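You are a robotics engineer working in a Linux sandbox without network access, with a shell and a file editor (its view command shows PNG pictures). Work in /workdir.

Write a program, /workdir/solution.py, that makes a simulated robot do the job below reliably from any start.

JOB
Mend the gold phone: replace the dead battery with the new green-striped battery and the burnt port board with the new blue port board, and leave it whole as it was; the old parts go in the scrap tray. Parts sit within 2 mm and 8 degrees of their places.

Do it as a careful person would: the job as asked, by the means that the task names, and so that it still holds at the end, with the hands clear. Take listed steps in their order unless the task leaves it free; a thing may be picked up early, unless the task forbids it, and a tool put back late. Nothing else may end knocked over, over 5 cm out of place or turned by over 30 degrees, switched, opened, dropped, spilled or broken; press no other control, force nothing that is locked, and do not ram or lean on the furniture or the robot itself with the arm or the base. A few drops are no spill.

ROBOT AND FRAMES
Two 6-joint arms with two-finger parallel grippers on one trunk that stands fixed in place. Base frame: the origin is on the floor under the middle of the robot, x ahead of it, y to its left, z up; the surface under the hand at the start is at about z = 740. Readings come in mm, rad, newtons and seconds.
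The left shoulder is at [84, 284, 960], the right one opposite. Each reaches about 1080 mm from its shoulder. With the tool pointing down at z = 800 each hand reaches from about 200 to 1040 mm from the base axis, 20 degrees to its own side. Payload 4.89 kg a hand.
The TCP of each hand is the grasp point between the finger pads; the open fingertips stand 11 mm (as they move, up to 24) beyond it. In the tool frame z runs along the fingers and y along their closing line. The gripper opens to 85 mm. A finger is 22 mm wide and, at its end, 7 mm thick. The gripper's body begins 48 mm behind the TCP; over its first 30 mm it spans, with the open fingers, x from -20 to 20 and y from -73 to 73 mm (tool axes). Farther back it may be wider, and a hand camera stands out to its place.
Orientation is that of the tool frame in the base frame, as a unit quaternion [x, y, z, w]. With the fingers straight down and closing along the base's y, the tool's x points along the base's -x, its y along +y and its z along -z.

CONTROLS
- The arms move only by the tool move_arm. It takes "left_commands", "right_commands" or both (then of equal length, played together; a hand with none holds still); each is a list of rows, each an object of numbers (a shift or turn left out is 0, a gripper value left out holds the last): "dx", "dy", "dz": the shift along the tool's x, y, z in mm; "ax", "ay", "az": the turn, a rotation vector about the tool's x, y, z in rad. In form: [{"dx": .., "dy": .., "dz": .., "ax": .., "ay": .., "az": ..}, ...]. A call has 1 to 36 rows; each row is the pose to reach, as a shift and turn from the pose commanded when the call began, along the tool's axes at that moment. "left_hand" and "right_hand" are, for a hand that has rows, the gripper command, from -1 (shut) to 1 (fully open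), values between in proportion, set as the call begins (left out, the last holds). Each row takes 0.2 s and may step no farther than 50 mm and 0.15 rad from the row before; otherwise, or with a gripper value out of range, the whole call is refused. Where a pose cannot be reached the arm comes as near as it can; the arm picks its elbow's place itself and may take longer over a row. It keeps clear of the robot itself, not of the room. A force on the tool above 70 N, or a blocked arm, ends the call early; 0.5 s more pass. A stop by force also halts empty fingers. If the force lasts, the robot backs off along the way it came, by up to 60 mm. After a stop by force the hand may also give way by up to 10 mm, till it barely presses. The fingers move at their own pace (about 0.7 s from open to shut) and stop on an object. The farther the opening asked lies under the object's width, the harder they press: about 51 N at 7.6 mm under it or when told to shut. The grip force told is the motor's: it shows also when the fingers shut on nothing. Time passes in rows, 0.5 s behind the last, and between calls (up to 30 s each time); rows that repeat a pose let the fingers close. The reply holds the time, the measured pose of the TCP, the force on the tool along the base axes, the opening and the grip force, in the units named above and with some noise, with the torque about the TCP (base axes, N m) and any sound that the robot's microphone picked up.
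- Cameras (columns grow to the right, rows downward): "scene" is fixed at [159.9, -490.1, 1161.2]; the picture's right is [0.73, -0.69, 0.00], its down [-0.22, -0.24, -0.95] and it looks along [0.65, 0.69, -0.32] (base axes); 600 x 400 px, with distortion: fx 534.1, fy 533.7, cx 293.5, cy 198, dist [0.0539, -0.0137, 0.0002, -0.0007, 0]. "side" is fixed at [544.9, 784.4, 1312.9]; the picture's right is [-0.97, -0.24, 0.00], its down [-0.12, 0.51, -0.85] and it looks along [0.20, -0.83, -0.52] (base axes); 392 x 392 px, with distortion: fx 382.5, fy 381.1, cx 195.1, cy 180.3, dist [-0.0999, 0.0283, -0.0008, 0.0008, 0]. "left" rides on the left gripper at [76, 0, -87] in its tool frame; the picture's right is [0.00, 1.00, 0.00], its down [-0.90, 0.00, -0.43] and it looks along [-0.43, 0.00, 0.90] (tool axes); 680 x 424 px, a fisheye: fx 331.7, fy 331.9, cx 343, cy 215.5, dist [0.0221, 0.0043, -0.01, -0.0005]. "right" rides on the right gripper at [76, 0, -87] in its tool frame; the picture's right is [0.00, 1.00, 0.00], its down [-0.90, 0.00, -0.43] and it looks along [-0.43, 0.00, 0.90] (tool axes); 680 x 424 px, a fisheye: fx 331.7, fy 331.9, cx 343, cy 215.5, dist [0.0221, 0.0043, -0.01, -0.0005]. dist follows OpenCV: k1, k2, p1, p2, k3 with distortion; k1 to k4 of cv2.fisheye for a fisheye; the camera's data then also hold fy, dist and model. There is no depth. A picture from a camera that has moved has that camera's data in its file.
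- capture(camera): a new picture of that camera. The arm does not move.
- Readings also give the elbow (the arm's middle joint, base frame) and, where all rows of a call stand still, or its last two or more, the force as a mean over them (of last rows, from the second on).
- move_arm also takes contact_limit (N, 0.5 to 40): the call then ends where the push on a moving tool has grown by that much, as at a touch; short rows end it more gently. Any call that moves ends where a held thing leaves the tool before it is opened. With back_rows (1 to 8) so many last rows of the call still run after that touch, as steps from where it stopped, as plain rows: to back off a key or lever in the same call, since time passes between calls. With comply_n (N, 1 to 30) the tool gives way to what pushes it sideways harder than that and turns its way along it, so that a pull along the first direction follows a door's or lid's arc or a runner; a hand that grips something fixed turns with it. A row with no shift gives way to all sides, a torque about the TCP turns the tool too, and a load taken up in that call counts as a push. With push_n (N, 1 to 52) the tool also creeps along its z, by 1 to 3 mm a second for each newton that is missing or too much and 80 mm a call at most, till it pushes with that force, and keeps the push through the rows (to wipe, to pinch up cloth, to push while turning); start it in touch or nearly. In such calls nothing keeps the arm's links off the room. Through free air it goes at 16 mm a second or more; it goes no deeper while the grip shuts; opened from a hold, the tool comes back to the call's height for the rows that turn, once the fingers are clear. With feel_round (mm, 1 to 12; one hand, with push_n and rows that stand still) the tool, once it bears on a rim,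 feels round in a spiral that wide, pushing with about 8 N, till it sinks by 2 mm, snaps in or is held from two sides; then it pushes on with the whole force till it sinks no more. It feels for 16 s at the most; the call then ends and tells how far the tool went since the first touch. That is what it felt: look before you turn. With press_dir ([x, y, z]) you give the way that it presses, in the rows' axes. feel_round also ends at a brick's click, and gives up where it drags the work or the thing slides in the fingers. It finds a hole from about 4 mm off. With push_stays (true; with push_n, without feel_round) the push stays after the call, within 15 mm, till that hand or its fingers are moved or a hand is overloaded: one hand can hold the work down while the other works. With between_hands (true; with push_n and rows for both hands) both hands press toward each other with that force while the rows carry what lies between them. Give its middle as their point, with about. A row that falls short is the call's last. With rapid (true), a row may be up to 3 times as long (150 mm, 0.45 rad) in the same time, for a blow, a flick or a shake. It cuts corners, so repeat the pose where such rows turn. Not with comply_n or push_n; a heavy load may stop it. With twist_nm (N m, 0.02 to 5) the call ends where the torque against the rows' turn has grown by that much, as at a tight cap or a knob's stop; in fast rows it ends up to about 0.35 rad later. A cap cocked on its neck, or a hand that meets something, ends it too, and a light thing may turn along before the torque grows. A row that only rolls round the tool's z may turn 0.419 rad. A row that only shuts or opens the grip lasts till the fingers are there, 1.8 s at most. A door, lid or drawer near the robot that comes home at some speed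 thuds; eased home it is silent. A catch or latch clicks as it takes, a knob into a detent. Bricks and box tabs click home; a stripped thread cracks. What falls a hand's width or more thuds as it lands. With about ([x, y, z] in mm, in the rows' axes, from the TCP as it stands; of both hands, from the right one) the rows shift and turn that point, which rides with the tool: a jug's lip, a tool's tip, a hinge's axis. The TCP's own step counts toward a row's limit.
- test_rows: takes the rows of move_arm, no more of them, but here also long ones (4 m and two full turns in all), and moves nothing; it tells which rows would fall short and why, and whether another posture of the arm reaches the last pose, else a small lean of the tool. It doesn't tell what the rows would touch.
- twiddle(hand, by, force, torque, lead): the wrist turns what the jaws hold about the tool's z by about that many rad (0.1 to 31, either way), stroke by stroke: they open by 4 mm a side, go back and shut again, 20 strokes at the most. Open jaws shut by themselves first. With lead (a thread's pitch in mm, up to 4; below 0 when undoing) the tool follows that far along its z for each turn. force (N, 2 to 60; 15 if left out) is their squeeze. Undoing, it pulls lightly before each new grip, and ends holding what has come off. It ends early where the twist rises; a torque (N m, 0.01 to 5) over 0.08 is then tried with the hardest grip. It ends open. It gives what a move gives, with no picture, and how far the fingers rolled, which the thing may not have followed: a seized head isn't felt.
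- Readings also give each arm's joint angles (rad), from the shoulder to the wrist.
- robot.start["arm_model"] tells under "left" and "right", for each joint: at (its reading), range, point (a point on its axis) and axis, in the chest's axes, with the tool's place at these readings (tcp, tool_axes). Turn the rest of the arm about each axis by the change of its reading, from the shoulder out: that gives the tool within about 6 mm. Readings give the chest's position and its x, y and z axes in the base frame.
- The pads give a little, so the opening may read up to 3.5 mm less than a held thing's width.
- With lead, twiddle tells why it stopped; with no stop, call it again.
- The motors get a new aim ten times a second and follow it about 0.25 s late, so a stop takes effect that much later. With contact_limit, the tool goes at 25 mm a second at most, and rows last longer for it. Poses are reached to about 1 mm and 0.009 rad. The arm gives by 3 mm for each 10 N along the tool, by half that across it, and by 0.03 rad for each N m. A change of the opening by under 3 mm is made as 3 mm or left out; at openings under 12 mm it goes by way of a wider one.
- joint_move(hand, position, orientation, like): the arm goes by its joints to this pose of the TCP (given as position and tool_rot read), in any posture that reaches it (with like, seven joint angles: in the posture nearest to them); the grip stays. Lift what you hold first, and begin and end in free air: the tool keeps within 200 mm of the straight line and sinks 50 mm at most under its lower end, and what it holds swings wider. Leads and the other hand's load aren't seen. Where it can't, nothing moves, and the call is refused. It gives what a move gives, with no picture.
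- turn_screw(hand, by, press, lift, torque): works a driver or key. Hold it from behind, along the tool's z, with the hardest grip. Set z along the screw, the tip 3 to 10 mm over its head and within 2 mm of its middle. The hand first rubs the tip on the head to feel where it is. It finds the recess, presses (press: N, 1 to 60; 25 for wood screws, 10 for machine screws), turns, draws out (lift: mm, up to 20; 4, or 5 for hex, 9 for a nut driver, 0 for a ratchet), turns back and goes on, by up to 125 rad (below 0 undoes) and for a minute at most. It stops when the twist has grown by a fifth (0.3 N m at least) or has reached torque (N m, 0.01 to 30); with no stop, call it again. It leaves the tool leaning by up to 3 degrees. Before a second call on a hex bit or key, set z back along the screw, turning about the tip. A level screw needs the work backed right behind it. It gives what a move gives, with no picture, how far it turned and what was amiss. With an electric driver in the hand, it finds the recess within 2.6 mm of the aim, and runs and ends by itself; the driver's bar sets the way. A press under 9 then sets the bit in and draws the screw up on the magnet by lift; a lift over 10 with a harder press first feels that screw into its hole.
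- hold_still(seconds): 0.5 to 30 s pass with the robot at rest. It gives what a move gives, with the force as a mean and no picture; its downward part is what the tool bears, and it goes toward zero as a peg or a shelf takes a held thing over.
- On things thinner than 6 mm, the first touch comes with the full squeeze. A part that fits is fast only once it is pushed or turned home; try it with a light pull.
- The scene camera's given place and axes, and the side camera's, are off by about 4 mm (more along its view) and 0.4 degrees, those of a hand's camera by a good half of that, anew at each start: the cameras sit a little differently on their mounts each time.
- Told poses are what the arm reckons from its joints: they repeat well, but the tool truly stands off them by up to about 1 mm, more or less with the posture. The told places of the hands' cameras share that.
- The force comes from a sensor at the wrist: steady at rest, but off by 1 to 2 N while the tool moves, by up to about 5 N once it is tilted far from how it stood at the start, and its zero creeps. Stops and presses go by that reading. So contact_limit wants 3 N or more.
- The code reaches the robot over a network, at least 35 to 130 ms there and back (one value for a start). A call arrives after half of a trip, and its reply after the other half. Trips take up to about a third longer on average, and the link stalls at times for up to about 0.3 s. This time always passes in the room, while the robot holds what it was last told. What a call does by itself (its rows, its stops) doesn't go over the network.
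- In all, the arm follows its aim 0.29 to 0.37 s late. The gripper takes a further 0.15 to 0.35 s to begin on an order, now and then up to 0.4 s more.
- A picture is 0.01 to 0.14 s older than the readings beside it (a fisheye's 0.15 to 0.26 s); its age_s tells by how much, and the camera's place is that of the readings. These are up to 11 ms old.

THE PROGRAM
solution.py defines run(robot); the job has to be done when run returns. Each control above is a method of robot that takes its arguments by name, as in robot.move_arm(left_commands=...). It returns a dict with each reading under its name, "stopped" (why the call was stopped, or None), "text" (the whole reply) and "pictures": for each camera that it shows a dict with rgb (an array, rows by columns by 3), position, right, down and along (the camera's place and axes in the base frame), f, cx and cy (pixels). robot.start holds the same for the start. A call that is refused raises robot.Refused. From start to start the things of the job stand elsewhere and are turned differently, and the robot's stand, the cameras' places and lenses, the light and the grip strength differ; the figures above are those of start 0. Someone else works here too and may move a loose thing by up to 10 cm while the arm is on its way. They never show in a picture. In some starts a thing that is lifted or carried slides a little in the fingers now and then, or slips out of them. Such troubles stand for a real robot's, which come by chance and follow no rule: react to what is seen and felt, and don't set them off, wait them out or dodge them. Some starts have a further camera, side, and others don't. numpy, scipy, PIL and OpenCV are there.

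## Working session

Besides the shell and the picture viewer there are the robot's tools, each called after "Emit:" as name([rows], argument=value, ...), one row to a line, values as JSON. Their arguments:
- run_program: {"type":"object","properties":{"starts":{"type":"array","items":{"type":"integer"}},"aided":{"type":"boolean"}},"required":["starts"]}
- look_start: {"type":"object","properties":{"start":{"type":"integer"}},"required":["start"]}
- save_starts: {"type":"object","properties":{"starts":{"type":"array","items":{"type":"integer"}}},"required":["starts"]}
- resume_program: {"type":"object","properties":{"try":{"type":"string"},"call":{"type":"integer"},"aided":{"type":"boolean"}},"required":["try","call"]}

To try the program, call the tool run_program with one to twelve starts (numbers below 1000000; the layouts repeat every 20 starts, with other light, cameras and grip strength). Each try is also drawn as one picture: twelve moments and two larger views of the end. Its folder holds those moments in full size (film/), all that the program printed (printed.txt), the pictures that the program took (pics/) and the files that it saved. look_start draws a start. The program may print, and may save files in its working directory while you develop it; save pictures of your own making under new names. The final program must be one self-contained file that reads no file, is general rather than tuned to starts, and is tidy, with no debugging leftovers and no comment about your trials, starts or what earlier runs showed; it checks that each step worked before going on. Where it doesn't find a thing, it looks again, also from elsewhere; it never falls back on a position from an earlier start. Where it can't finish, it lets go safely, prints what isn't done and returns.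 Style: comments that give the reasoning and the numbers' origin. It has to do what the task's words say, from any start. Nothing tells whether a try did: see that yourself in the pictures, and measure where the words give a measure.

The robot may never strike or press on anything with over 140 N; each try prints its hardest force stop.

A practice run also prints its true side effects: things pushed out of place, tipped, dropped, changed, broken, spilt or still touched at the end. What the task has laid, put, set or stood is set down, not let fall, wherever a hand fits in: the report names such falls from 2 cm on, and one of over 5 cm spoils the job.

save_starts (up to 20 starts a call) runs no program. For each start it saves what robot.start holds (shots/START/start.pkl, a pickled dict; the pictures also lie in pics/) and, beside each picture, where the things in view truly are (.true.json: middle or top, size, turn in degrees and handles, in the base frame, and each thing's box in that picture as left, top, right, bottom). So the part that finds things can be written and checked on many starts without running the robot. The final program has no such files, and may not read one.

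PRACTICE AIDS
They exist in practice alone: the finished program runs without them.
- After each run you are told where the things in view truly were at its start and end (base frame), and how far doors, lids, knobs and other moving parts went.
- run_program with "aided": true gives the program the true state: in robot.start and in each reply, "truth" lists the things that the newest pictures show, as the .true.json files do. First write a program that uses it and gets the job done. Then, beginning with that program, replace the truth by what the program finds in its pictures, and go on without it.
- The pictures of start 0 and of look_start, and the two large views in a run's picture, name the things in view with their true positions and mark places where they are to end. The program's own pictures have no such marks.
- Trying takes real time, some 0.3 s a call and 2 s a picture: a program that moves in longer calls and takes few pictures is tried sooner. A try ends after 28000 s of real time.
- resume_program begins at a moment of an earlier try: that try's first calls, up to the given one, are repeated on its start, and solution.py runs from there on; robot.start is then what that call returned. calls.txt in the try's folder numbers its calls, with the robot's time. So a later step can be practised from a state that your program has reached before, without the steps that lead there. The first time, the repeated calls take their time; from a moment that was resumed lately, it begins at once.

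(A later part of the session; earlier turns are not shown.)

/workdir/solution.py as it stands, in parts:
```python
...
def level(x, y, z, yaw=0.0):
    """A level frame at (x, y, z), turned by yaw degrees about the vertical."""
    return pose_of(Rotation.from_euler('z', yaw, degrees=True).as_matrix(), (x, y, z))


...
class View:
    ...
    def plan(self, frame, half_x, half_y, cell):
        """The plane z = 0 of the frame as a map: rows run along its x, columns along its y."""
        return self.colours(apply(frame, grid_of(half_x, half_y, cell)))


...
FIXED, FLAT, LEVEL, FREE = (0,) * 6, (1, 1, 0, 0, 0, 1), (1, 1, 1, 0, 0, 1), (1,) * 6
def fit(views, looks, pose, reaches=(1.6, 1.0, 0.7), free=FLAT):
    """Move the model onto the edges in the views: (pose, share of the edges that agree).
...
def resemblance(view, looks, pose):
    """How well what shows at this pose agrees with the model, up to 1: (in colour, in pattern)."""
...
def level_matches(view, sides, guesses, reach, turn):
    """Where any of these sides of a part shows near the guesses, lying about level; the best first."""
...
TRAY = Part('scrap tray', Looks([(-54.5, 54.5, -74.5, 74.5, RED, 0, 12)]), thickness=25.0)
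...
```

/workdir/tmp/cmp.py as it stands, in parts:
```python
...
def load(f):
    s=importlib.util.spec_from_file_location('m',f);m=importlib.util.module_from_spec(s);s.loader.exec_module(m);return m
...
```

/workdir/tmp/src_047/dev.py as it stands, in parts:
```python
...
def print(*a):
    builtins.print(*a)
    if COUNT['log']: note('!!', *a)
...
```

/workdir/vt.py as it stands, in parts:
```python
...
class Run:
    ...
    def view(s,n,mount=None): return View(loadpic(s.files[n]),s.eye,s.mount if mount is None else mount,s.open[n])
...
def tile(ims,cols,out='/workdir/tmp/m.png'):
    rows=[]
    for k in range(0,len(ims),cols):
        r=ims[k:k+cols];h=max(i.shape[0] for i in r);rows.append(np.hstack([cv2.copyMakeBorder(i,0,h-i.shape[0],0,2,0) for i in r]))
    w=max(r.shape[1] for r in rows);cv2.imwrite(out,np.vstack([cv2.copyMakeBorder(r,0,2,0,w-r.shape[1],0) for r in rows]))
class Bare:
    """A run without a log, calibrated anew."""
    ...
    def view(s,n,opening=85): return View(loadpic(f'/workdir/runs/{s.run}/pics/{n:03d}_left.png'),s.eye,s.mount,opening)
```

Emit:
run_program(starts=[77,78,79,80,81,82,83,84,85,86,87,94])

```text
start 77: the program ran to its end; ended at 977 s after 537 calls; force stops 0; side effects: none; picture: runs/047_start77/film.png
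truly, at the start (base frame, mm): green-striped battery middle [617.0, 19.0, 755.0], turned -91.0 degrees; blue port board middle [612.0, -74.0, 755.0], turned -91.0 degrees; phone mid frame middle [739.0, 147.0, 765.0], turned -90.0 degrees; gold back shell middle [739.0, 147.0, 767.0], turned -90.0 degrees; scrap top [768.0, -75.0, 744.0], turned -83.0 degrees; spares rest middle [613.0, -29.0, 746.0], turned -91.0 degrees; rubber press pad middle [677.0, -382.0, 757.0], turned -90.0 degrees; new display middle [572.0, -382.0, 753.0], turned 180.0 degrees; scrap tray middle [768.0, -75.0, 752.0], turned -83.0 degrees; display rest middle [622.0, -382.0, 746.0], turned -90.0 degrees; ribbed rest middle [759.0, 347.0, 745.0], turned -90.0 degrees; yellow sim card middle [681.0, 575.0, 753.0], turned -90.0 degrees; coin motor middle [754.0, 567.0, 755.0], turned -90.0 degrees; drip tray middle [807.0, -427.0, 749.0], turned -90.0 degrees; steel board shield middle [831.0, 575.0, 755.0], turned -90.0 degrees; white torch module middle [754.0, 619.0, 755.0], turned -90.0 degrees
truly, at the end (base frame, mm): green-striped battery middle [737.0, 147.0, 765.0], turned -90.0 degrees; blue port board middle [690.0, 147.0, 766.0], turned -90.0 degrees; phone mid frame middle [739.0, 147.0, 765.0], turned -90.0 degrees; gold back shell middle [739.0, 147.0, 767.0], turned -90.0 degrees; dead battery middle [769.0, -90.0, 746.0], turned -83.0 degrees; burnt port board middle [758.0, -30.0, 746.0], turned 6.0 degrees; scrap top [768.0, -75.0, 744.0], turned -83.0 degrees; scrap tray middle [768.0, -75.0, 752.0], turned -83.0 degrees; spares rest middle [613.0, -29.0, 746.0], turned -91.0 degrees; new display middle [572.0, -382.0, 753.0], turned 180.0 degrees; leaflet middle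 [1031.0, 122.0, 873.0], turned -91.0 degrees; red frame middle [637.0, -617.0, 756.0], turned 180.0 degrees; display rest middle [622.0, -382.0, 746.0], turned -90.0 degrees; rubber press pad middle [677.0, -382.0, 757.0], turned -90.0 degrees; ribbed rest middle [759.0, 347.0, 745.0], turned -90.0 degrees; drip tray middle [807.0, -427.0, 749.0], turned -90.0 degrees
The phone is mended.

start 78: the program ran to its end; ended at 945 s after 533 calls; force stops 0; side effects: none; picture: runs/047_start78/film.png
truly, at the start (base frame, mm): green-striped battery middle [598.0, 77.0, 755.0], turned -87.0 degrees; blue port board middle [598.0, -17.0, 755.0], turned -87.0 degrees; phone mid frame middle [739.0, 147.0, 765.0], turned -90.0 degrees; gold back shell middle [739.0, 147.0, 767.0], turned -90.0 degrees; scrap top [815.0, -84.0, 744.0], turned -56.0 degrees; rubber press pad middle [677.0, -382.0, 757.0], turned -90.0 degrees; display rest middle [622.0, -382.0, 746.0], turned -90.0 degrees; scrap tray middle [815.0, -84.0, 752.0], turned -56.0 degrees; new display middle [572.0, -382.0, 753.0], turned 180.0 degrees; ribbed rest middle [759.0, 347.0, 745.0], turned -90.0 degrees; drip tray middle [807.0, -427.0, 749.0], turned -90.0 degrees; spares rest middle [596.0, 28.0, 746.0], turned -87.0 degrees; yellow sim card middle [681.0, 575.0, 753.0], turned -90.0 degrees
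truly, at the end (base frame, mm): green-striped battery middle [737.0, 147.0, 765.0], turned -90.0 degrees; blue port board middle [690.0, 147.0, 766.0], turned -90.0 degrees; phone mid frame middle [739.0, 147.0, 765.0], turned -90.0 degrees; gold back shell middle [739.0, 147.0, 767.0], turned -90.0 degrees; dead battery middle [822.0, -97.0, 746.0], turned -56.0 degrees; burnt port board middle [784.0, -49.0, 746.0], turned 34.0 degrees; scrap top [815.0, -84.0, 744.0], turned -56.0 degrees; scrap tray middle [815.0, -84.0, 752.0], turned -56.0 degrees; spares rest middle [596.0, 28.0, 746.0], turned -87.0 degrees; new display middle [572.0, -382.0, 753.0], turned 180.0 degrees; red frame middle [637.0, -617.0, 756.0], turned 180.0 degrees; display rest middle [622.0, -382.0, 746.0], turned -90.0 degrees; rubber press pad middle [677.0, -382.0, 757.0], turned -90.0 degrees; leaflet middle [1020.0, 242.0, 873.0], turned -87.0 degrees; ribbed rest middle [759.0, 347.0, 745.0], turned -90.0 degrees; drip tray middle [807.0, -427.0, 749.0], turned -90.0 degrees
The phone is mended.

start 79: the program ran to its end; ended at 1389 s after 806 calls; force stops 0; side effects: none; picture: runs/047_start79/film.png
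truly, at the start (base frame, mm): green-striped battery middle [614.0, -3.0, 755.0], turned -123.0 degrees; blue port board middle [560.0, -80.0, 755.0], turned -123.0 degrees; phone mid frame middle [739.0, 147.0, 765.0], turned -90.0 degrees; gold back shell middle [739.0, 147.0, 767.0], turned -90.0 degrees; scrap top [781.0, -82.0, 744.0], turned -84.0 degrees; spares rest middle [584.0, -42.0, 746.0], turned -123.0 degrees; scrap tray middle [781.0, -82.0, 752.0], turned -84.0 degrees; rubber press pad middle [677.0, -382.0, 757.0], turned -90.0 degrees; yellow sim card middle [681.0, 575.0, 753.0], turned -90.0 degrees; ribbed rest middle [759.0, 347.0, 745.0], turned -90.0 degrees; new display middle [572.0, -382.0, 753.0], turned 180.0 degrees; display rest middle [622.0, -382.0, 746.0], turned -90.0 degrees; coin motor middle [754.0, 567.0, 755.0], turned -90.0 degrees; ringer speaker middle [681.0, 647.0, 755.0], turned -90.0 degrees; white torch module middle [754.0, 619.0, 755.0], turned -90.0 degrees; drip tray middle [807.0, -427.0, 749.0], turned -90.0 degrees
truly, at the end (base frame, mm): green-striped battery middle [737.0, 147.0, 765.0], turned -90.0 degrees; blue port board middle [690.0, 147.0, 766.0], turned -91.0 degrees; phone mid frame middle [739.0, 147.0, 765.0], turned -90.0 degrees; gold back shell middle [739.0, 147.0, 767.0], turned -90.0 degrees; dead battery middle [783.0, -96.0, 746.0], turned -84.0 degrees; burnt port board middle [771.0, -35.0, 746.0], turned 6.0 degrees; scrap top [781.0, -82.0, 744.0], turned -84.0 degrees; scrap tray middle [781.0, -82.0, 752.0], turned -84.0 degrees; spares rest middle [584.0, -42.0, 746.0], turned -122.0 degrees; new display middle [572.0, -382.0, 753.0], turned 180.0 degrees; leaflet middle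 [1004.0, 177.0, 873.0], turned -90.0 degrees; red frame middle [637.0, -617.0, 756.0], turned 180.0 degrees; display rest middle [622.0, -382.0, 746.0], turned -90.0 degrees; rubber press pad middle [677.0, -382.0, 757.0], turned -90.0 degrees; ribbed rest middle [759.0, 347.0, 745.0], turned -90.0 degrees; drip tray middle [807.0, -427.0, 749.0], turned -90.0 degrees
the blue port board slipped out of the fingers; trying again
the green-striped battery slipped out of the fingers; trying again
the green-striped battery slipped out of the fingers; trying again
the green-striped battery slipped out of the fingers; trying again
something keeps the fingers from the green-striped battery; trying again
the fingers missed the green-striped battery; trying again
something keeps the fingers from the loudspeaker; trying again
The phone is mended.

start 80: the program ran to its end; ended at 985 s after 543 calls; force stops 0; side effects: none; picture: runs/047_start80/film.png
truly, at the start (base frame, mm): green-striped battery middle [670.0, 27.0, 755.0], turned -100.0 degrees; blue port board middle [650.0, -64.0, 755.0], turned -100.0 degrees; phone mid frame middle [739.0, 147.0, 765.0], turned -90.0 degrees; gold back shell middle [739.0, 147.0, 767.0], turned -90.0 degrees; scrap top [825.0, -62.0, 744.0], turned -112.0 degrees; ribbed rest middle [759.0, 347.0, 745.0], turned -90.0 degrees; yellow sim card middle [681.0, 575.0, 753.0], turned -90.0 degrees; new display middle [572.0, -382.0, 753.0], turned 180.0 degrees; spares rest middle [658.0, -19.0, 746.0], turned -100.0 degrees; display rest middle [622.0, -382.0, 746.0], turned -90.0 degrees; rubber press pad middle [677.0, -382.0, 757.0], turned -90.0 degrees; ringer speaker middle [681.0, 647.0, 755.0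], turned -90.0 degrees; white torch module middle [754.0, 619.0, 755.0], turned -90.0 degrees; steel board shield middle [831.0, 575.0, 755.0], turned -90.0 degrees; scrap tray middle [825.0, -62.0, 752.0], turned -112.0 degrees; module rest middle [759.0, 647.0, 746.0], turned -90.0 degrees
truly, at the end (base frame, mm): green-striped battery middle [737.0, 147.0, 765.0], turned -90.0 degrees; blue port board middle [690.0, 147.0, 766.0], turned -90.0 degrees; phone mid frame middle [739.0, 147.0, 765.0], turned -90.0 degrees; gold back shell middle [739.0, 147.0, 767.0], turned -90.0 degrees; dead battery middle [820.0, -74.0, 746.0], turned -113.0 degrees; burnt port board middle [839.0, -19.0, 746.0], turned -23.0 degrees; scrap top [825.0, -62.0, 744.0], turned -112.0 degrees; scrap tray middle [825.0, -62.0, 752.0], turned -112.0 degrees; spares rest middle [658.0, -19.0, 746.0], turned -100.0 degrees; leaflet middle [1032.0, 147.0, 873.0], turned -90.0 degrees; new display middle [572.0, -382.0, 753.0], turned 180.0 degrees; red frame middle [637.0, -617.0, 756.0], turned 180.0 degrees; display rest middle [622.0, -382.0, 746.0], turned -90.0 degrees; rubber press pad middle [677.0, -382.0, 757.0], turned -90.0 degrees; ribbed rest middle [759.0, 347.0, 745.0], turned -90.0 degrees; drip tray middle [807.0, -427.0, 749.0], turned -90.0 degrees
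The phone is mended.

start 81: the program ran to its end; ended at 901 s after 535 calls; force stops 0; side effects: none; picture: runs/047_start81/film.png
truly, at the start (base frame, mm): green-striped battery middle [585.0, 94.0, 755.0], turned -112.0 degrees; blue port board middle [546.0, 10.0, 755.0], turned -112.0 degrees; phone mid frame middle [739.0, 147.0, 765.0], turned -90.0 degrees; gold back shell middle [739.0, 147.0, 767.0], turned -90.0 degrees; scrap top [815.0, -26.0, 744.0], turned -92.0 degrees; spares rest middle [563.0, 51.0, 746.0], turned -112.0 degrees; ribbed rest middle [759.0, 347.0, 745.0], turned -90.0 degrees; yellow sim card middle [681.0, 575.0, 753.0], turned -90.0 degrees; coin motor middle [754.0, 567.0, 755.0], turned -90.0 degrees; scrap tray middle [815.0, -26.0, 752.0], turned -92.0 degrees; white torch module middle [754.0, 619.0, 755.0], turned -90.0 degrees; steel board shield middle [831.0, 575.0, 755.0], turned -90.0 degrees; ringer speaker middle [681.0, 647.0, 755.0], turned -90.0 degrees; new display middle [572.0, -382.0, 753.0], turned 180.0 degrees; module rest middle [759.0, 647.0, 746.0], turned -90.0 degrees; display rest middle [622.0, -382.0, 746.0], turned -90.0 degrees
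truly, at the end (base frame, mm): green-striped battery middle [737.0, 147.0, 765.0], turned -90.0 degrees; blue port board middle [690.0, 147.0, 766.0], turned -90.0 degrees; phone mid frame middle [739.0, 147.0, 765.0], turned -90.0 degrees; gold back shell middle [739.0, 147.0, 767.0], turned -90.0 degrees; dead battery middle [813.0, -40.0, 746.0], turned -92.0 degrees; burnt port board middle [810.0, 20.0, 746.0], turned -2.0 degrees; scrap top [815.0, -26.0, 744.0], turned -92.0 degrees; scrap tray middle [815.0, -26.0, 752.0], turned -92.0 degrees; leaflet middle [1014.0, 183.0, 873.0], turned -93.0 degrees; new display middle [572.0, -382.0, 753.0], turned 180.0 degrees; spares rest middle [563.0, 51.0, 746.0], turned -112.0 degrees; red frame middle [637.0, -617.0, 756.0], turned 180.0 degrees; display rest middle [622.0, -382.0, 746.0], turned -90.0 degrees; rubber press pad middle [677.0, -382.0, 757.0], turned -90.0 degrees; ribbed rest middle [759.0, 347.0, 745.0], turned -90.0 degrees; drip tray middle [807.0, -427.0, 749.0], turned -90.0 degrees
The phone is mended.

start 82: the program ran to its end; ended at 139 s after 59 calls; force stops 0; side effects: none; picture: runs/047_start82/film.png
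truly, at the start (base frame, mm): green-striped battery middle [637.0, -14.0, 755.0], turned -106.0 degrees; blue port board middle [607.0, -102.0, 755.0], turned -106.0 degrees; phone mid frame middle [739.0, 147.0, 765.0], turned -90.0 degrees; gold back shell middle [739.0, 147.0, 767.0], turned -90.0 degrees; scrap top [819.0, -62.0, 744.0], turned -101.0 degrees; rubber press pad middle [677.0, -382.0, 757.0], turned -90.0 degrees; new display middle [572.0, -382.0, 753.0], turned 180.0 degrees; spares rest middle [619.0, -59.0, 746.0], turned -106.0 degrees; display rest middle [622.0, -382.0, 746.0], turned -90.0 degrees; ribbed rest middle [759.0, 347.0, 745.0], turned -90.0 degrees; scrap tray middle [819.0, -62.0, 752.0], turned -101.0 degrees; drip tray middle [807.0, -427.0, 749.0], turned -90.0 degrees; yellow sim card middle [681.0, 575.0, 753.0], turned -90.0 degrees; coin motor middle [754.0, 567.0, 755.0], turned -90.0 degrees; steel board shield middle [831.0, 575.0, 755.0], turned -90.0 degrees
truly, at the end (base frame, mm): green-striped battery middle [637.0, -14.0, 755.0], turned -106.0 degrees; blue port board middle [607.0, -102.0, 755.0], turned -106.0 degrees; phone mid frame middle [739.0, 147.0, 765.0], turned -90.0 degrees; gold back shell middle [739.0, 147.0, 767.0], turned -90.0 degrees; scrap top [819.0, -62.0, 744.0], turned -101.0 degrees; ribbed rest middle [759.0, 347.0, 745.0], turned -90.0 degrees; coin motor middle [754.0, 567.0, 755.0], turned -90.0 degrees; steel board shield middle [831.0, 575.0, 755.0], turned -90.0 degrees; yellow sim card middle [681.0, 575.0, 753.0], turned -90.0 degrees; white torch module middle [754.0, 619.0, 755.0], turned -90.0 degrees; module rest middle [759.0, 647.0, 746.0], turned -90.0 degrees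; ringer speaker middle [681.0, 647.0, 755.0], turned -90.0 degrees; white number pad middle [831.0, 652.0, 755.0], turned -90.0 degrees; new display middle [572.0, -382.0, 753.0], turned 180.0 degrees; square camera middle [754.0, 672.0, 755.0], turned -90.0 degrees; red frame middle [637.0, -617.0, 756.0], turned 180.0 degrees
Giving up: the scrap tray is nowhere to be seen. Not done: find the gold back shell, take off the gold back shell, take off the loudspeaker, take off the board guard, take off the steel retainer, take off the ribbon bridge, scrap the dead battery, take off the buzzer motor, scrap the burnt port board, fit the blue port board, fit the buzzer motor, fit the green-striped battery, fit the ribbon bridge, fit the steel retainer, fit the board guard, fit the loudspeaker, fit the gold back shell, check on the dead battery, check on the burnt port board.

start 83: the program ran to its end; ended at 952 s after 552 calls; force stops 0; side effects: none; picture: runs/047_start83/film.png
truly, at the start (base frame, mm): green-striped battery middle [604.0, -14.0, 755.0], turned -71.0 degrees; blue port board middle [632.0, -103.0, 755.0], turned -71.0 degrees; phone mid frame middle [739.0, 147.0, 765.0], turned -90.0 degrees; gold back shell middle [739.0, 147.0, 767.0], turned -90.0 degrees; scrap top [821.0, -48.0, 744.0], turned -97.0 degrees; spares rest middle [617.0, -61.0, 746.0], turned -71.0 degrees; ribbed rest middle [759.0, 347.0, 745.0], turned -90.0 degrees; yellow sim card middle [681.0, 575.0, 753.0], turned -90.0 degrees; new display middle [572.0, -382.0, 753.0], turned 180.0 degrees; display rest middle [622.0, -382.0, 746.0], turned -90.0 degrees; rubber press pad middle [677.0, -382.0, 757.0], turned -90.0 degrees; coin motor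 middle [754.0, 567.0, 755.0], turned -90.0 degrees; scrap tray middle [821.0, -48.0, 752.0], turned -97.0 degrees; ringer speaker middle [681.0, 647.0, 755.0], turned -90.0 degrees
truly, at the end (base frame, mm): green-striped battery middle [737.0, 147.0, 765.0], turned -90.0 degrees; blue port board middle [690.0, 147.0, 766.0], turned -90.0 degrees; phone mid frame middle [739.0, 147.0, 765.0], turned -90.0 degrees; gold back shell middle [739.0, 147.0, 767.0], turned -90.0 degrees; dead battery middle [818.0, -62.0, 746.0], turned -97.0 degrees; burnt port board middle [821.0, -2.0, 746.0], turned -8.0 degrees; scrap top [821.0, -48.0, 744.0], turned -97.0 degrees; scrap tray middle [821.0, -48.0, 752.0], turned -97.0 degrees; leaflet middle [1014.0, 155.0, 873.0], turned -87.0 degrees; spares rest middle [617.0, -61.0, 746.0], turned -71.0 degrees; new display middle [572.0, -382.0, 753.0], turned 180.0 degrees; red frame middle [637.0, -617.0, 756.0], turned 180.0 degrees; display rest middle [622.0, -382.0, 746.0], turned -90.0 degrees; rubber press pad middle [677.0, -382.0, 757.0], turned -90.0 degrees; ribbed rest middle [759.0, 347.0, 745.0], turned -90.0 degrees; drip tray middle [807.0, -427.0, 749.0], turned -90.0 degrees
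The phone is mended.

start 84: the program ran to its end; ended at 918 s after 545 calls; force stops 0; side effects: none; picture: runs/047_start84/film.png
truly, at the start (base frame, mm): green-striped battery middle [636.0, 24.0, 755.0], turned -68.0 degrees; blue port board middle [667.0, -64.0, 755.0], turned -68.0 degrees; phone mid frame middle [739.0, 147.0, 765.0], turned -90.0 degrees; gold back shell middle [739.0, 147.0, 767.0], turned -90.0 degrees; scrap top [815.0, 6.0, 744.0], turned -86.0 degrees; spares rest middle [650.0, -22.0, 746.0], turned -68.0 degrees; new display middle [572.0, -382.0, 753.0], turned 180.0 degrees; display rest middle [622.0, -382.0, 746.0], turned -90.0 degrees; ribbed rest middle [759.0, 347.0, 745.0], turned -90.0 degrees; rubber press pad middle [677.0, -382.0, 757.0], turned -90.0 degrees; yellow sim card middle [681.0, 575.0, 753.0], turned -90.0 degrees; coin motor middle [754.0, 567.0, 755.0], turned -90.0 degrees; scrap tray middle [815.0, 6.0, 752.0], turned -86.0 degrees; ringer speaker middle [681.0, 647.0, 755.0], turned -90.0 degrees; white torch module middle [754.0, 619.0, 755.0], turned -90.0 degrees; steel board shield middle [831.0, 575.0, 755.0], turned -90.0 degrees
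truly, at the end (base frame, mm): green-striped battery middle [737.0, 147.0, 765.0], turned -90.0 degrees; blue port board middle [690.0, 147.0, 766.0], turned -90.0 degrees; phone mid frame middle [739.0, 147.0, 765.0], turned -90.0 degrees; gold back shell middle [739.0, 147.0, 767.0], turned -90.0 degrees; dead battery middle [810.0, 44.0, 746.0], turned -86.0 degrees; burnt port board middle [814.0, -40.0, 746.0], turned 3.0 degrees; scrap top [815.0, 7.0, 744.0], turned -86.0 degrees; scrap tray middle [815.0, 7.0, 752.0], turned -86.0 degrees; spares rest middle [650.0, -22.0, 746.0], turned -68.0 degrees; new display middle [572.0, -382.0, 753.0], turned 180.0 degrees; leaflet middle [1013.0, 208.0, 873.0], turned -92.0 degrees; red frame middle [637.0, -617.0, 756.0], turned 180.0 degrees; display rest middle [622.0, -382.0, 746.0], turned -90.0 degrees; rubber press pad middle [677.0, -382.0, 757.0], turned -90.0 degrees; ribbed rest middle [759.0, 347.0, 745.0], turned -90.0 degrees; drip tray middle [807.0, -427.0, 749.0], turned -90.0 degrees
The phone is mended.

start 85: the program ran to its end; ended at 941 s after 536 calls; force stops 0; side effects: none; picture: runs/047_start85/film.png
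truly, at the start (base frame, mm): green-striped battery middle [648.0, 76.0, 755.0], turned -94.0 degrees; blue port board middle [637.0, -16.0, 755.0], turned -94.0 degrees; phone mid frame middle [739.0, 247.0, 765.0], turned -90.0 degrees; gold back shell middle [739.0, 247.0, 767.0], turned -90.0 degrees; scrap top [782.0, 19.0, 744.0], turned -92.0 degrees; spares rest middle [640.0, 28.0, 746.0], turned -94.0 degrees; ribbed rest middle [759.0, 447.0, 745.0], turned -90.0 degrees; scrap tray middle [782.0, 19.0, 752.0], turned -92.0 degrees; new display middle [572.0, -282.0, 753.0], turned -180.0 degrees; display rest middle [622.0, -282.0, 746.0], turned -90.0 degrees; rubber press pad middle [677.0, -282.0, 757.0], turned -90.0 degrees; yellow sim card middle [681.0, 675.0, 753.0], turned -90.0 degrees; coin motor middle [754.0, 667.0, 755.0], turned -90.0 degrees
truly, at the end (base frame, mm): green-striped battery middle [737.0, 247.0, 765.0], turned -90.0 degrees; blue port board middle [690.0, 247.0, 766.0], turned -90.0 degrees; phone mid frame middle [739.0, 247.0, 765.0], turned -90.0 degrees; gold back shell middle [739.0, 247.0, 767.0], turned -90.0 degrees; dead battery middle [780.0, 5.0, 746.0], turned -92.0 degrees; burnt port board middle [778.0, 65.0, 746.0], turned -2.0 degrees; scrap top [782.0, 19.0, 744.0], turned -92.0 degrees; scrap tray middle [782.0, 19.0, 752.0], turned -92.0 degrees; spares rest middle [640.0, 28.0, 746.0], turned -94.0 degrees; red frame middle [637.0, -517.0, 756.0], turned -180.0 degrees; leaflet middle [1029.0, 249.0, 873.0], turned -91.0 degrees; new display middle [572.0, -282.0, 753.0], turned -180.0 degrees; display rest middle [622.0, -282.0, 746.0], turned -90.0 degrees; rubber press pad middle [677.0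, -282.0, 757.0], turned -90.0 degrees; ribbed rest middle [759.0, 447.0, 745.0], turned -90.0 degrees
The phone is mended.

start 86: the program ran to its end; ended at 896 s after 533 calls; force stops 0; side effects: none; picture: runs/047_start86/film.png
truly, at the start (base frame, mm): green-striped battery middle [680.0, -18.0, 755.0], turned -92.0 degrees; blue port board middle [673.0, -111.0, 755.0], turned -92.0 degrees; phone mid frame middle [739.0, 147.0, 765.0], turned -90.0 degrees; gold back shell middle [739.0, 147.0, 767.0], turned -90.0 degrees; scrap top [867.0, -56.0, 744.0], turned -92.0 degrees; ribbed rest middle [759.0, 347.0, 745.0], turned -90.0 degrees; yellow sim card middle [681.0, 575.0, 753.0], turned -90.0 degrees; spares rest middle [674.0, -66.0, 746.0], turned -92.0 degrees; white torch module middle [754.0, 619.0, 755.0], turned -90.0 degrees; steel board shield middle [831.0, 575.0, 755.0], turned -90.0 degrees; ringer speaker middle [681.0, 647.0, 755.0], turned -90.0 degrees; module rest middle [759.0, 647.0, 746.0], turned -90.0 degrees; new display middle [572.0, -382.0, 753.0], turned 180.0 degrees; square camera middle [754.0, 672.0, 755.0], turned -90.0 degrees; display rest middle [622.0, -382.0, 746.0], turned -90.0 degrees; white number pad middle [831.0, 652.0, 755.0], turned -90.0 degrees
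truly, at the end (base frame, mm): green-striped battery middle [737.0, 147.0, 765.0], turned -90.0 degrees; blue port board middle [690.0, 147.0, 766.0], turned -90.0 degrees; phone mid frame middle [739.0, 147.0, 765.0], turned -90.0 degrees; gold back shell middle [739.0, 147.0, 767.0], turned -90.0 degrees; dead battery middle [866.0, -71.0, 746.0], turned -91.0 degrees; burnt port board middle [863.0, -10.0, 746.0], turned -3.0 degrees; scrap top [867.0, -56.0, 744.0], turned -92.0 degrees; scrap tray middle [867.0, -56.0, 752.0], turned -92.0 degrees; spares rest middle [674.0, -66.0, 746.0], turned -92.0 degrees; new display middle [572.0, -382.0, 753.0], turned 180.0 degrees; red frame middle [637.0, -617.0, 756.0], turned 180.0 degrees; display rest middle [622.0, -382.0, 746.0], turned -90.0 degrees; leaflet middle [1028.0, 250.0, 873.0], turned -90.0 degrees; rubber press pad middle [677.0, -382.0, 757.0], turned -90.0 degrees; ribbed rest middle [759.0, 347.0, 745.0], turned -90.0 degrees; drip tray middle [807.0, -427.0, 749.0], turned -90.0 degrees
The phone is mended.

start 87: the program ran to its end; ended at 964 s after 538 calls; force stops 0; side effects: none; picture: runs/047_start87/film.png
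truly, at the start (base frame, mm): green-striped battery middle [664.0, 11.0, 755.0], turned -112.0 degrees; blue port board middle [625.0, -74.0, 755.0], turned -112.0 degrees; phone mid frame middle [739.0, 147.0, 765.0], turned -90.0 degrees; gold back shell middle [739.0, 147.0, 767.0], turned -90.0 degrees; scrap top [822.0, -73.0, 744.0], turned -105.0 degrees; rubber press pad middle [677.0, -382.0, 757.0], turned -90.0 degrees; spares rest middle [642.0, -32.0, 746.0], turned -112.0 degrees; display rest middle [622.0, -382.0, 746.0], turned -90.0 degrees; scrap tray middle [822.0, -73.0, 752.0], turned -105.0 degrees; new display middle [572.0, -382.0, 753.0], turned 180.0 degrees; yellow sim card middle [681.0, 575.0, 753.0], turned -90.0 degrees; ribbed rest middle [759.0, 347.0, 745.0], turned -90.0 degrees; drip tray middle [807.0, -427.0, 749.0], turned -90.0 degrees; coin motor middle [754.0, 567.0, 755.0], turned -90.0 degrees; ringer speaker middle [681.0, 647.0, 755.0], turned -90.0 degrees; module rest middle [759.0, 647.0, 746.0], turned -90.0 degrees
truly, at the end (base frame, mm): green-striped battery middle [737.0, 147.0, 765.0], turned -90.0 degrees; blue port board middle [690.0, 147.0, 766.0], turned -90.0 degrees; phone mid frame middle [739.0, 147.0, 765.0], turned -90.0 degrees; gold back shell middle [739.0, 147.0, 767.0], turned -90.0 degrees; dead battery middle [819.0, -86.0, 746.0], turned -105.0 degrees; burnt port board middle [831.0, -28.0, 746.0], turned -15.0 degrees; scrap top [822.0, -73.0, 744.0], turned -105.0 degrees; scrap tray middle [822.0, -73.0, 752.0], turned -105.0 degrees; spares rest middle [642.0, -32.0, 746.0], turned -112.0 degrees; leaflet middle [1011.0, 155.0, 873.0], turned -91.0 degrees; new display middle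 [572.0, -382.0, 753.0], turned 180.0 degrees; red frame middle [637.0, -617.0, 756.0], turned 180.0 degrees; display rest middle [622.0, -382.0, 746.0], turned -90.0 degrees; rubber press pad middle [677.0, -382.0, 757.0], turned -90.0 degrees; ribbed rest middle [759.0, 347.0, 745.0], turned -90.0 degrees; drip tray middle [807.0, -427.0, 749.0], turned -90.0 degrees
The phone is mended.

start 94: the program ran to its end; ended at 954 s after 536 calls; force stops 0; side effects: none; picture: runs/047_start94/film.png
truly, at the start (base frame, mm): green-striped battery middle [611.0, 28.0, 755.0], turned -65.0 degrees; blue port board middle [646.0, -59.0, 755.0], turned -65.0 degrees; phone mid frame middle [739.0, 147.0, 765.0], turned -90.0 degrees; gold back shell middle [739.0, 147.0, 767.0], turned -90.0 degrees; scrap top [906.0, -50.0, 744.0], turned -94.0 degrees; ribbed rest middle [759.0, 347.0, 745.0], turned -90.0 degrees; rubber press pad middle [677.0, -382.0, 757.0], turned -90.0 degrees; new display middle [572.0, -382.0, 753.0], turned 180.0 degrees; spares rest middle [627.0, -18.0, 746.0], turned -65.0 degrees; display rest middle [622.0, -382.0, 746.0], turned -90.0 degrees; yellow sim card middle [681.0, 575.0, 753.0], turned -90.0 degrees
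truly, at the end (base frame, mm): green-striped battery middle [737.0, 146.0, 765.0], turned -90.0 degrees; blue port board middle [690.0, 147.0, 766.0], turned -90.0 degrees; phone mid frame middle [739.0, 147.0, 765.0], turned -90.0 degrees; gold back shell middle [739.0, 147.0, 767.0], turned -90.0 degrees; dead battery middle [907.0, -66.0, 746.0], turned -92.0 degrees; burnt port board middle [905.0, -5.0, 746.0], turned -6.0 degrees; scrap top [906.0, -50.0, 744.0], turned -94.0 degrees; scrap tray middle [906.0, -50.0, 752.0], turned -94.0 degrees; spares rest middle [627.0, -18.0, 746.0], turned -65.0 degrees; new display middle [572.0, -382.0, 753.0], turned 180.0 degrees; leaflet middle [1017.0, 254.0, 873.0], turned -90.0 degrees; red frame middle [637.0, -617.0, 756.0], turned 180.0 degrees; display rest middle [622.0, -382.0, 746.0], turned -90.0 degrees; rubber press pad middle [677.0, -382.0, 757.0], turned -90.0 degrees; ribbed rest middle [759.0, 347.0, 745.0], turned -90.0 degrees; drip tray middle [807.0, -427.0, 749.0], turned -90.0 degrees
The phone is mended.
```

```bash
cd /workdir && cmp solution.py tmp/solution_047.py && echo same && python - <<'E'
import json,glob,os,numpy as np
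fs=sorted(glob.glob(f'runs/047_start82/pics/*_left.json'),key=lambda f:int(os.path.basename(f).split('_')[0]))
L=[(os.path.basename(f).split('_')[0],np.round(json.load(open(f))['position']).astype(int).tolist()) for f in fs]
print(' '.join(f"{n}:{p}".replace(' ','') for n,p in L))
E
cat > tmp/r82.py <<'E'
import vt
from vt import *
import builtins
P=builtins.print
vt.note=lambda *a:None
r=Bare('047_start82');P(r.share)
ns=[int(os.path.basename(f).split('_')[0]) for f in sorted(glob.glob('runs/047_start82/pics/*_left.png'))][-9:]
true=level(819,-62,r.bench+25,-11);ims=[]
for n in ns:
    v=r.view(n);p,sh=fit([v],TRAY.looks,true,(3,1.6,1,.7),LEVEL)
    pl=v.plan(p,45,65,2);ms=level_matches(v,[TRAY],[true],10,20)
    P(n,np.round(v.camera[:3,3]),'share',round(sh,2),np.round(p[:3,3],1),'res',np.round(resemblance(v,TRAY.looks,p),2),'rgb',np.round(np.nanmedian(pl,axis=(0,1))) if np.isfinite(pl).any() else None,[round(m.share,2) for m in ms])
    im=cv2.resize(cv2.imread(f'runs/047_start82/pics/{n:03d}_left.png'),None,fx=.6,fy=.6,interpolation=cv2.INTER_AREA);cv2.putText(im,str(n),(4,16),0,.6,(0,255,255),2);ims.append(im)
tile(ims,3)
E
PYTHONPATH=.:$PYTHONPATH python tmp/r82.py
```

```text
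same
000:[560,322,1156] 004:[560,322,1156] 007:[700,130,1080] 009:[736,146,904] 018:[736,148,900] 021:[737,146,899] 023:[726,66,899] 026:[727,226,900] 028:[676,145,900] 031:[735,205,900] 033:[735,145,900] 036:[700,130,1080] 039:[632,-16,905] 041:[700,130,1080] 044:[604,-105,905] 047:[700,130,1080] 050:[701,30,1080] 053:[540,300,1079] 056:[540,-20,1080] 059:[777,-53,1080] 061:[800,-10,905] 063:[732,-10,904] 066:[776,-52,1080] 069:[800,0,905] 071:[724,-19,905] 074:[761,399,1080]
0.9382022471910112
53 [ 540.  302. 1078.] share 0.0 [819.  -62.  765.3] res [0. 0.] rgb None []
56 [ 541.  -18. 1079.] share 0.47 [817.3 -61.4 768.4] res [0.78 0.04] rgb [180.  65.  59.] [np.float64(0.47)]
59 [ 775.  -52. 1079.] share 0.44 [819.5 -61.3 765.7] res [ 0.77 -0.02] rgb [186.  78.  72.] [np.float64(0.85)]
61 [798.  -9. 904.] share 0.98 [819.2 -60.5 763. ] res [ 0.76 -0.01] rgb [190.  81.  76.] [np.float64(0.98)]
63 [730.  -9. 903.] share 1.0 [817.4 -60.7 765.4] res [0.89 0.  ] rgb [207.  76.  68.] [np.float64(1.0)]
66 [ 774.  -52. 1079.] share 0.67 [820.  -61.4 766.9] res [ 0.78 -0.04] rgb [197.  83.  77.] [np.float64(0.92)]
69 [798.   0. 904.] share 0.97 [819.1 -60.6 762.9] res [0.77 0.  ] rgb [204.  88.  82.] [np.float64(0.97), np.float64(0.51)]
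71 [722. -19. 904.] share 1.0 [817.5 -60.8 764.9] res [0.9 0. ] rgb [199.  71.  64.] [np.float64(1.0)]
74 [ 759.  400. 1079.] share 0.0 [819.  -62.  765.3] res [0. 0.] rgb None []
```

View /workdir/tmp/m.png

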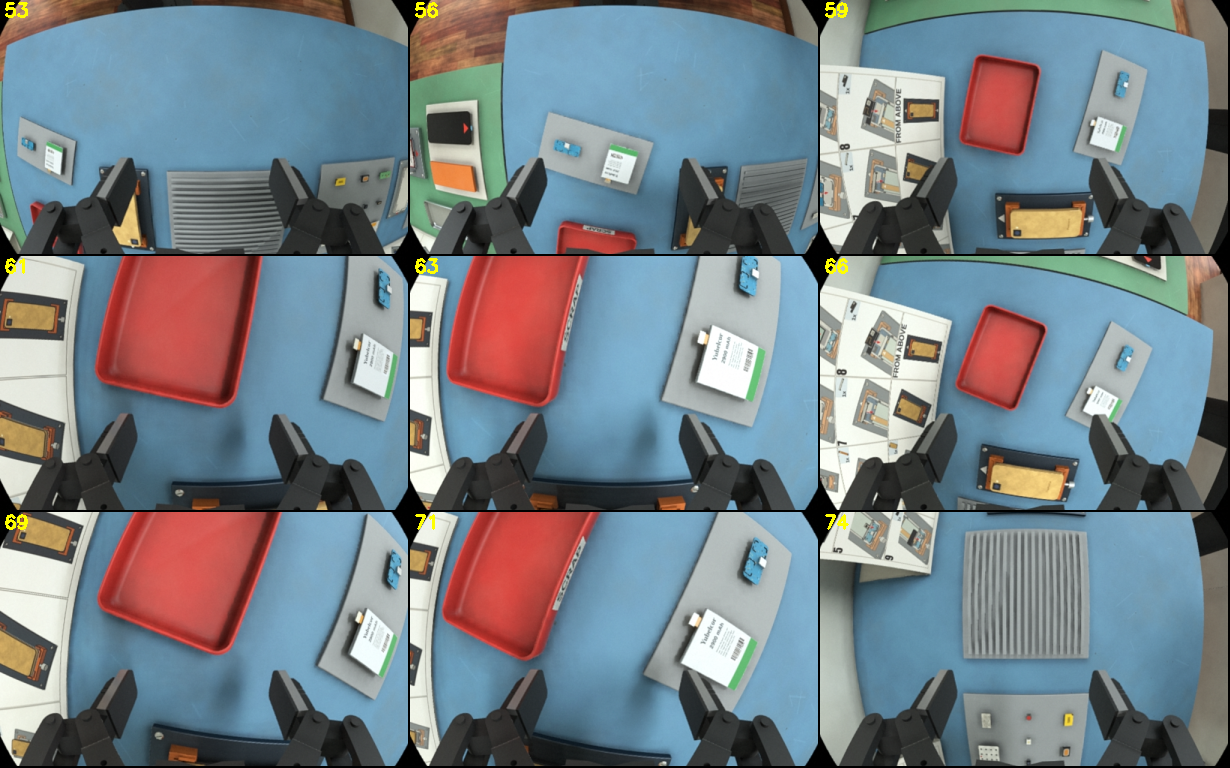

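```bash
cd /workdir && cat tmp/r82.py && grep -n "def \|^[A-Z_]* = " src/b_vision.py | head -100
```

```text
import vt
from vt import *
import builtins
P=builtins.print
vt.note=lambda *a:None
r=Bare('047_start82');P(r.share)
ns=[int(os.path.basename(f).split('_')[0]) for f in sorted(glob.glob('runs/047_start82/pics/*_left.png'))][-9:]
true=level(819,-62,r.bench+25,-11);ims=[]
for n in ns:
    v=r.view(n);p,sh=fit([v],TRAY.looks,true,(3,1.6,1,.7),LEVEL)
    pl=v.plan(p,45,65,2);ms=level_matches(v,[TRAY],[true],10,20)
    P(n,np.round(v.camera[:3,3]),'share',round(sh,2),np.round(p[:3,3],1),'res',np.round(resemblance(v,TRAY.looks,p),2),'rgb',np.round(np.nanmedian(pl,axis=(0,1))) if np.isfinite(pl).any() else None,[round(m.share,2) for m in ms])
    im=cv2.resize(cv2.imread(f'runs/047_start82/pics/{n:03d}_left.png'),None,fx=.6,fy=.6,interpolation=cv2.INTER_AREA);cv2.putText(im,str(n),(4,16),0,.6,(0,255,255),2);ims.append(im)
tile(ims,3)
5:def told_pose(picture):
10:def hand_eye(tools, cameras):
29:    def __init__(self, picture, eye, mount, opening):
44:    def pixels(self, points, camera=None):
54:    def colours(self, grid):
59:    def plan(self, frame, half_x, half_y, cell):
64:def grid_of(half_x, half_y, cell):
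72:def border_of(patch):
98:    def __init__(self, solids, prints=(), stains=()):
113:    def paint(self, points, ground=np.nan):
124:def find_edges(view, looks, pose, reach):
167:def fit(views, looks, pose, reaches=(1.6, 1.0, 0.7), free=FLAT):
193:def likeness(plan, templates):
208:def seek(view, looks, guess, reach, turn, outline):
253:def resemblance(view, looks, pose):
279:def confirm(views, side, rough, free):
299:def level_matches(view, sides, guesses, reach, turn):
317:def tilted_matches(views, match, heights):
330:def edge_pixels(view, looks, pose):
342:def calibrate(views, matched, looks, height):
352:    def model(x):
355:    def misses(x, edges):
```

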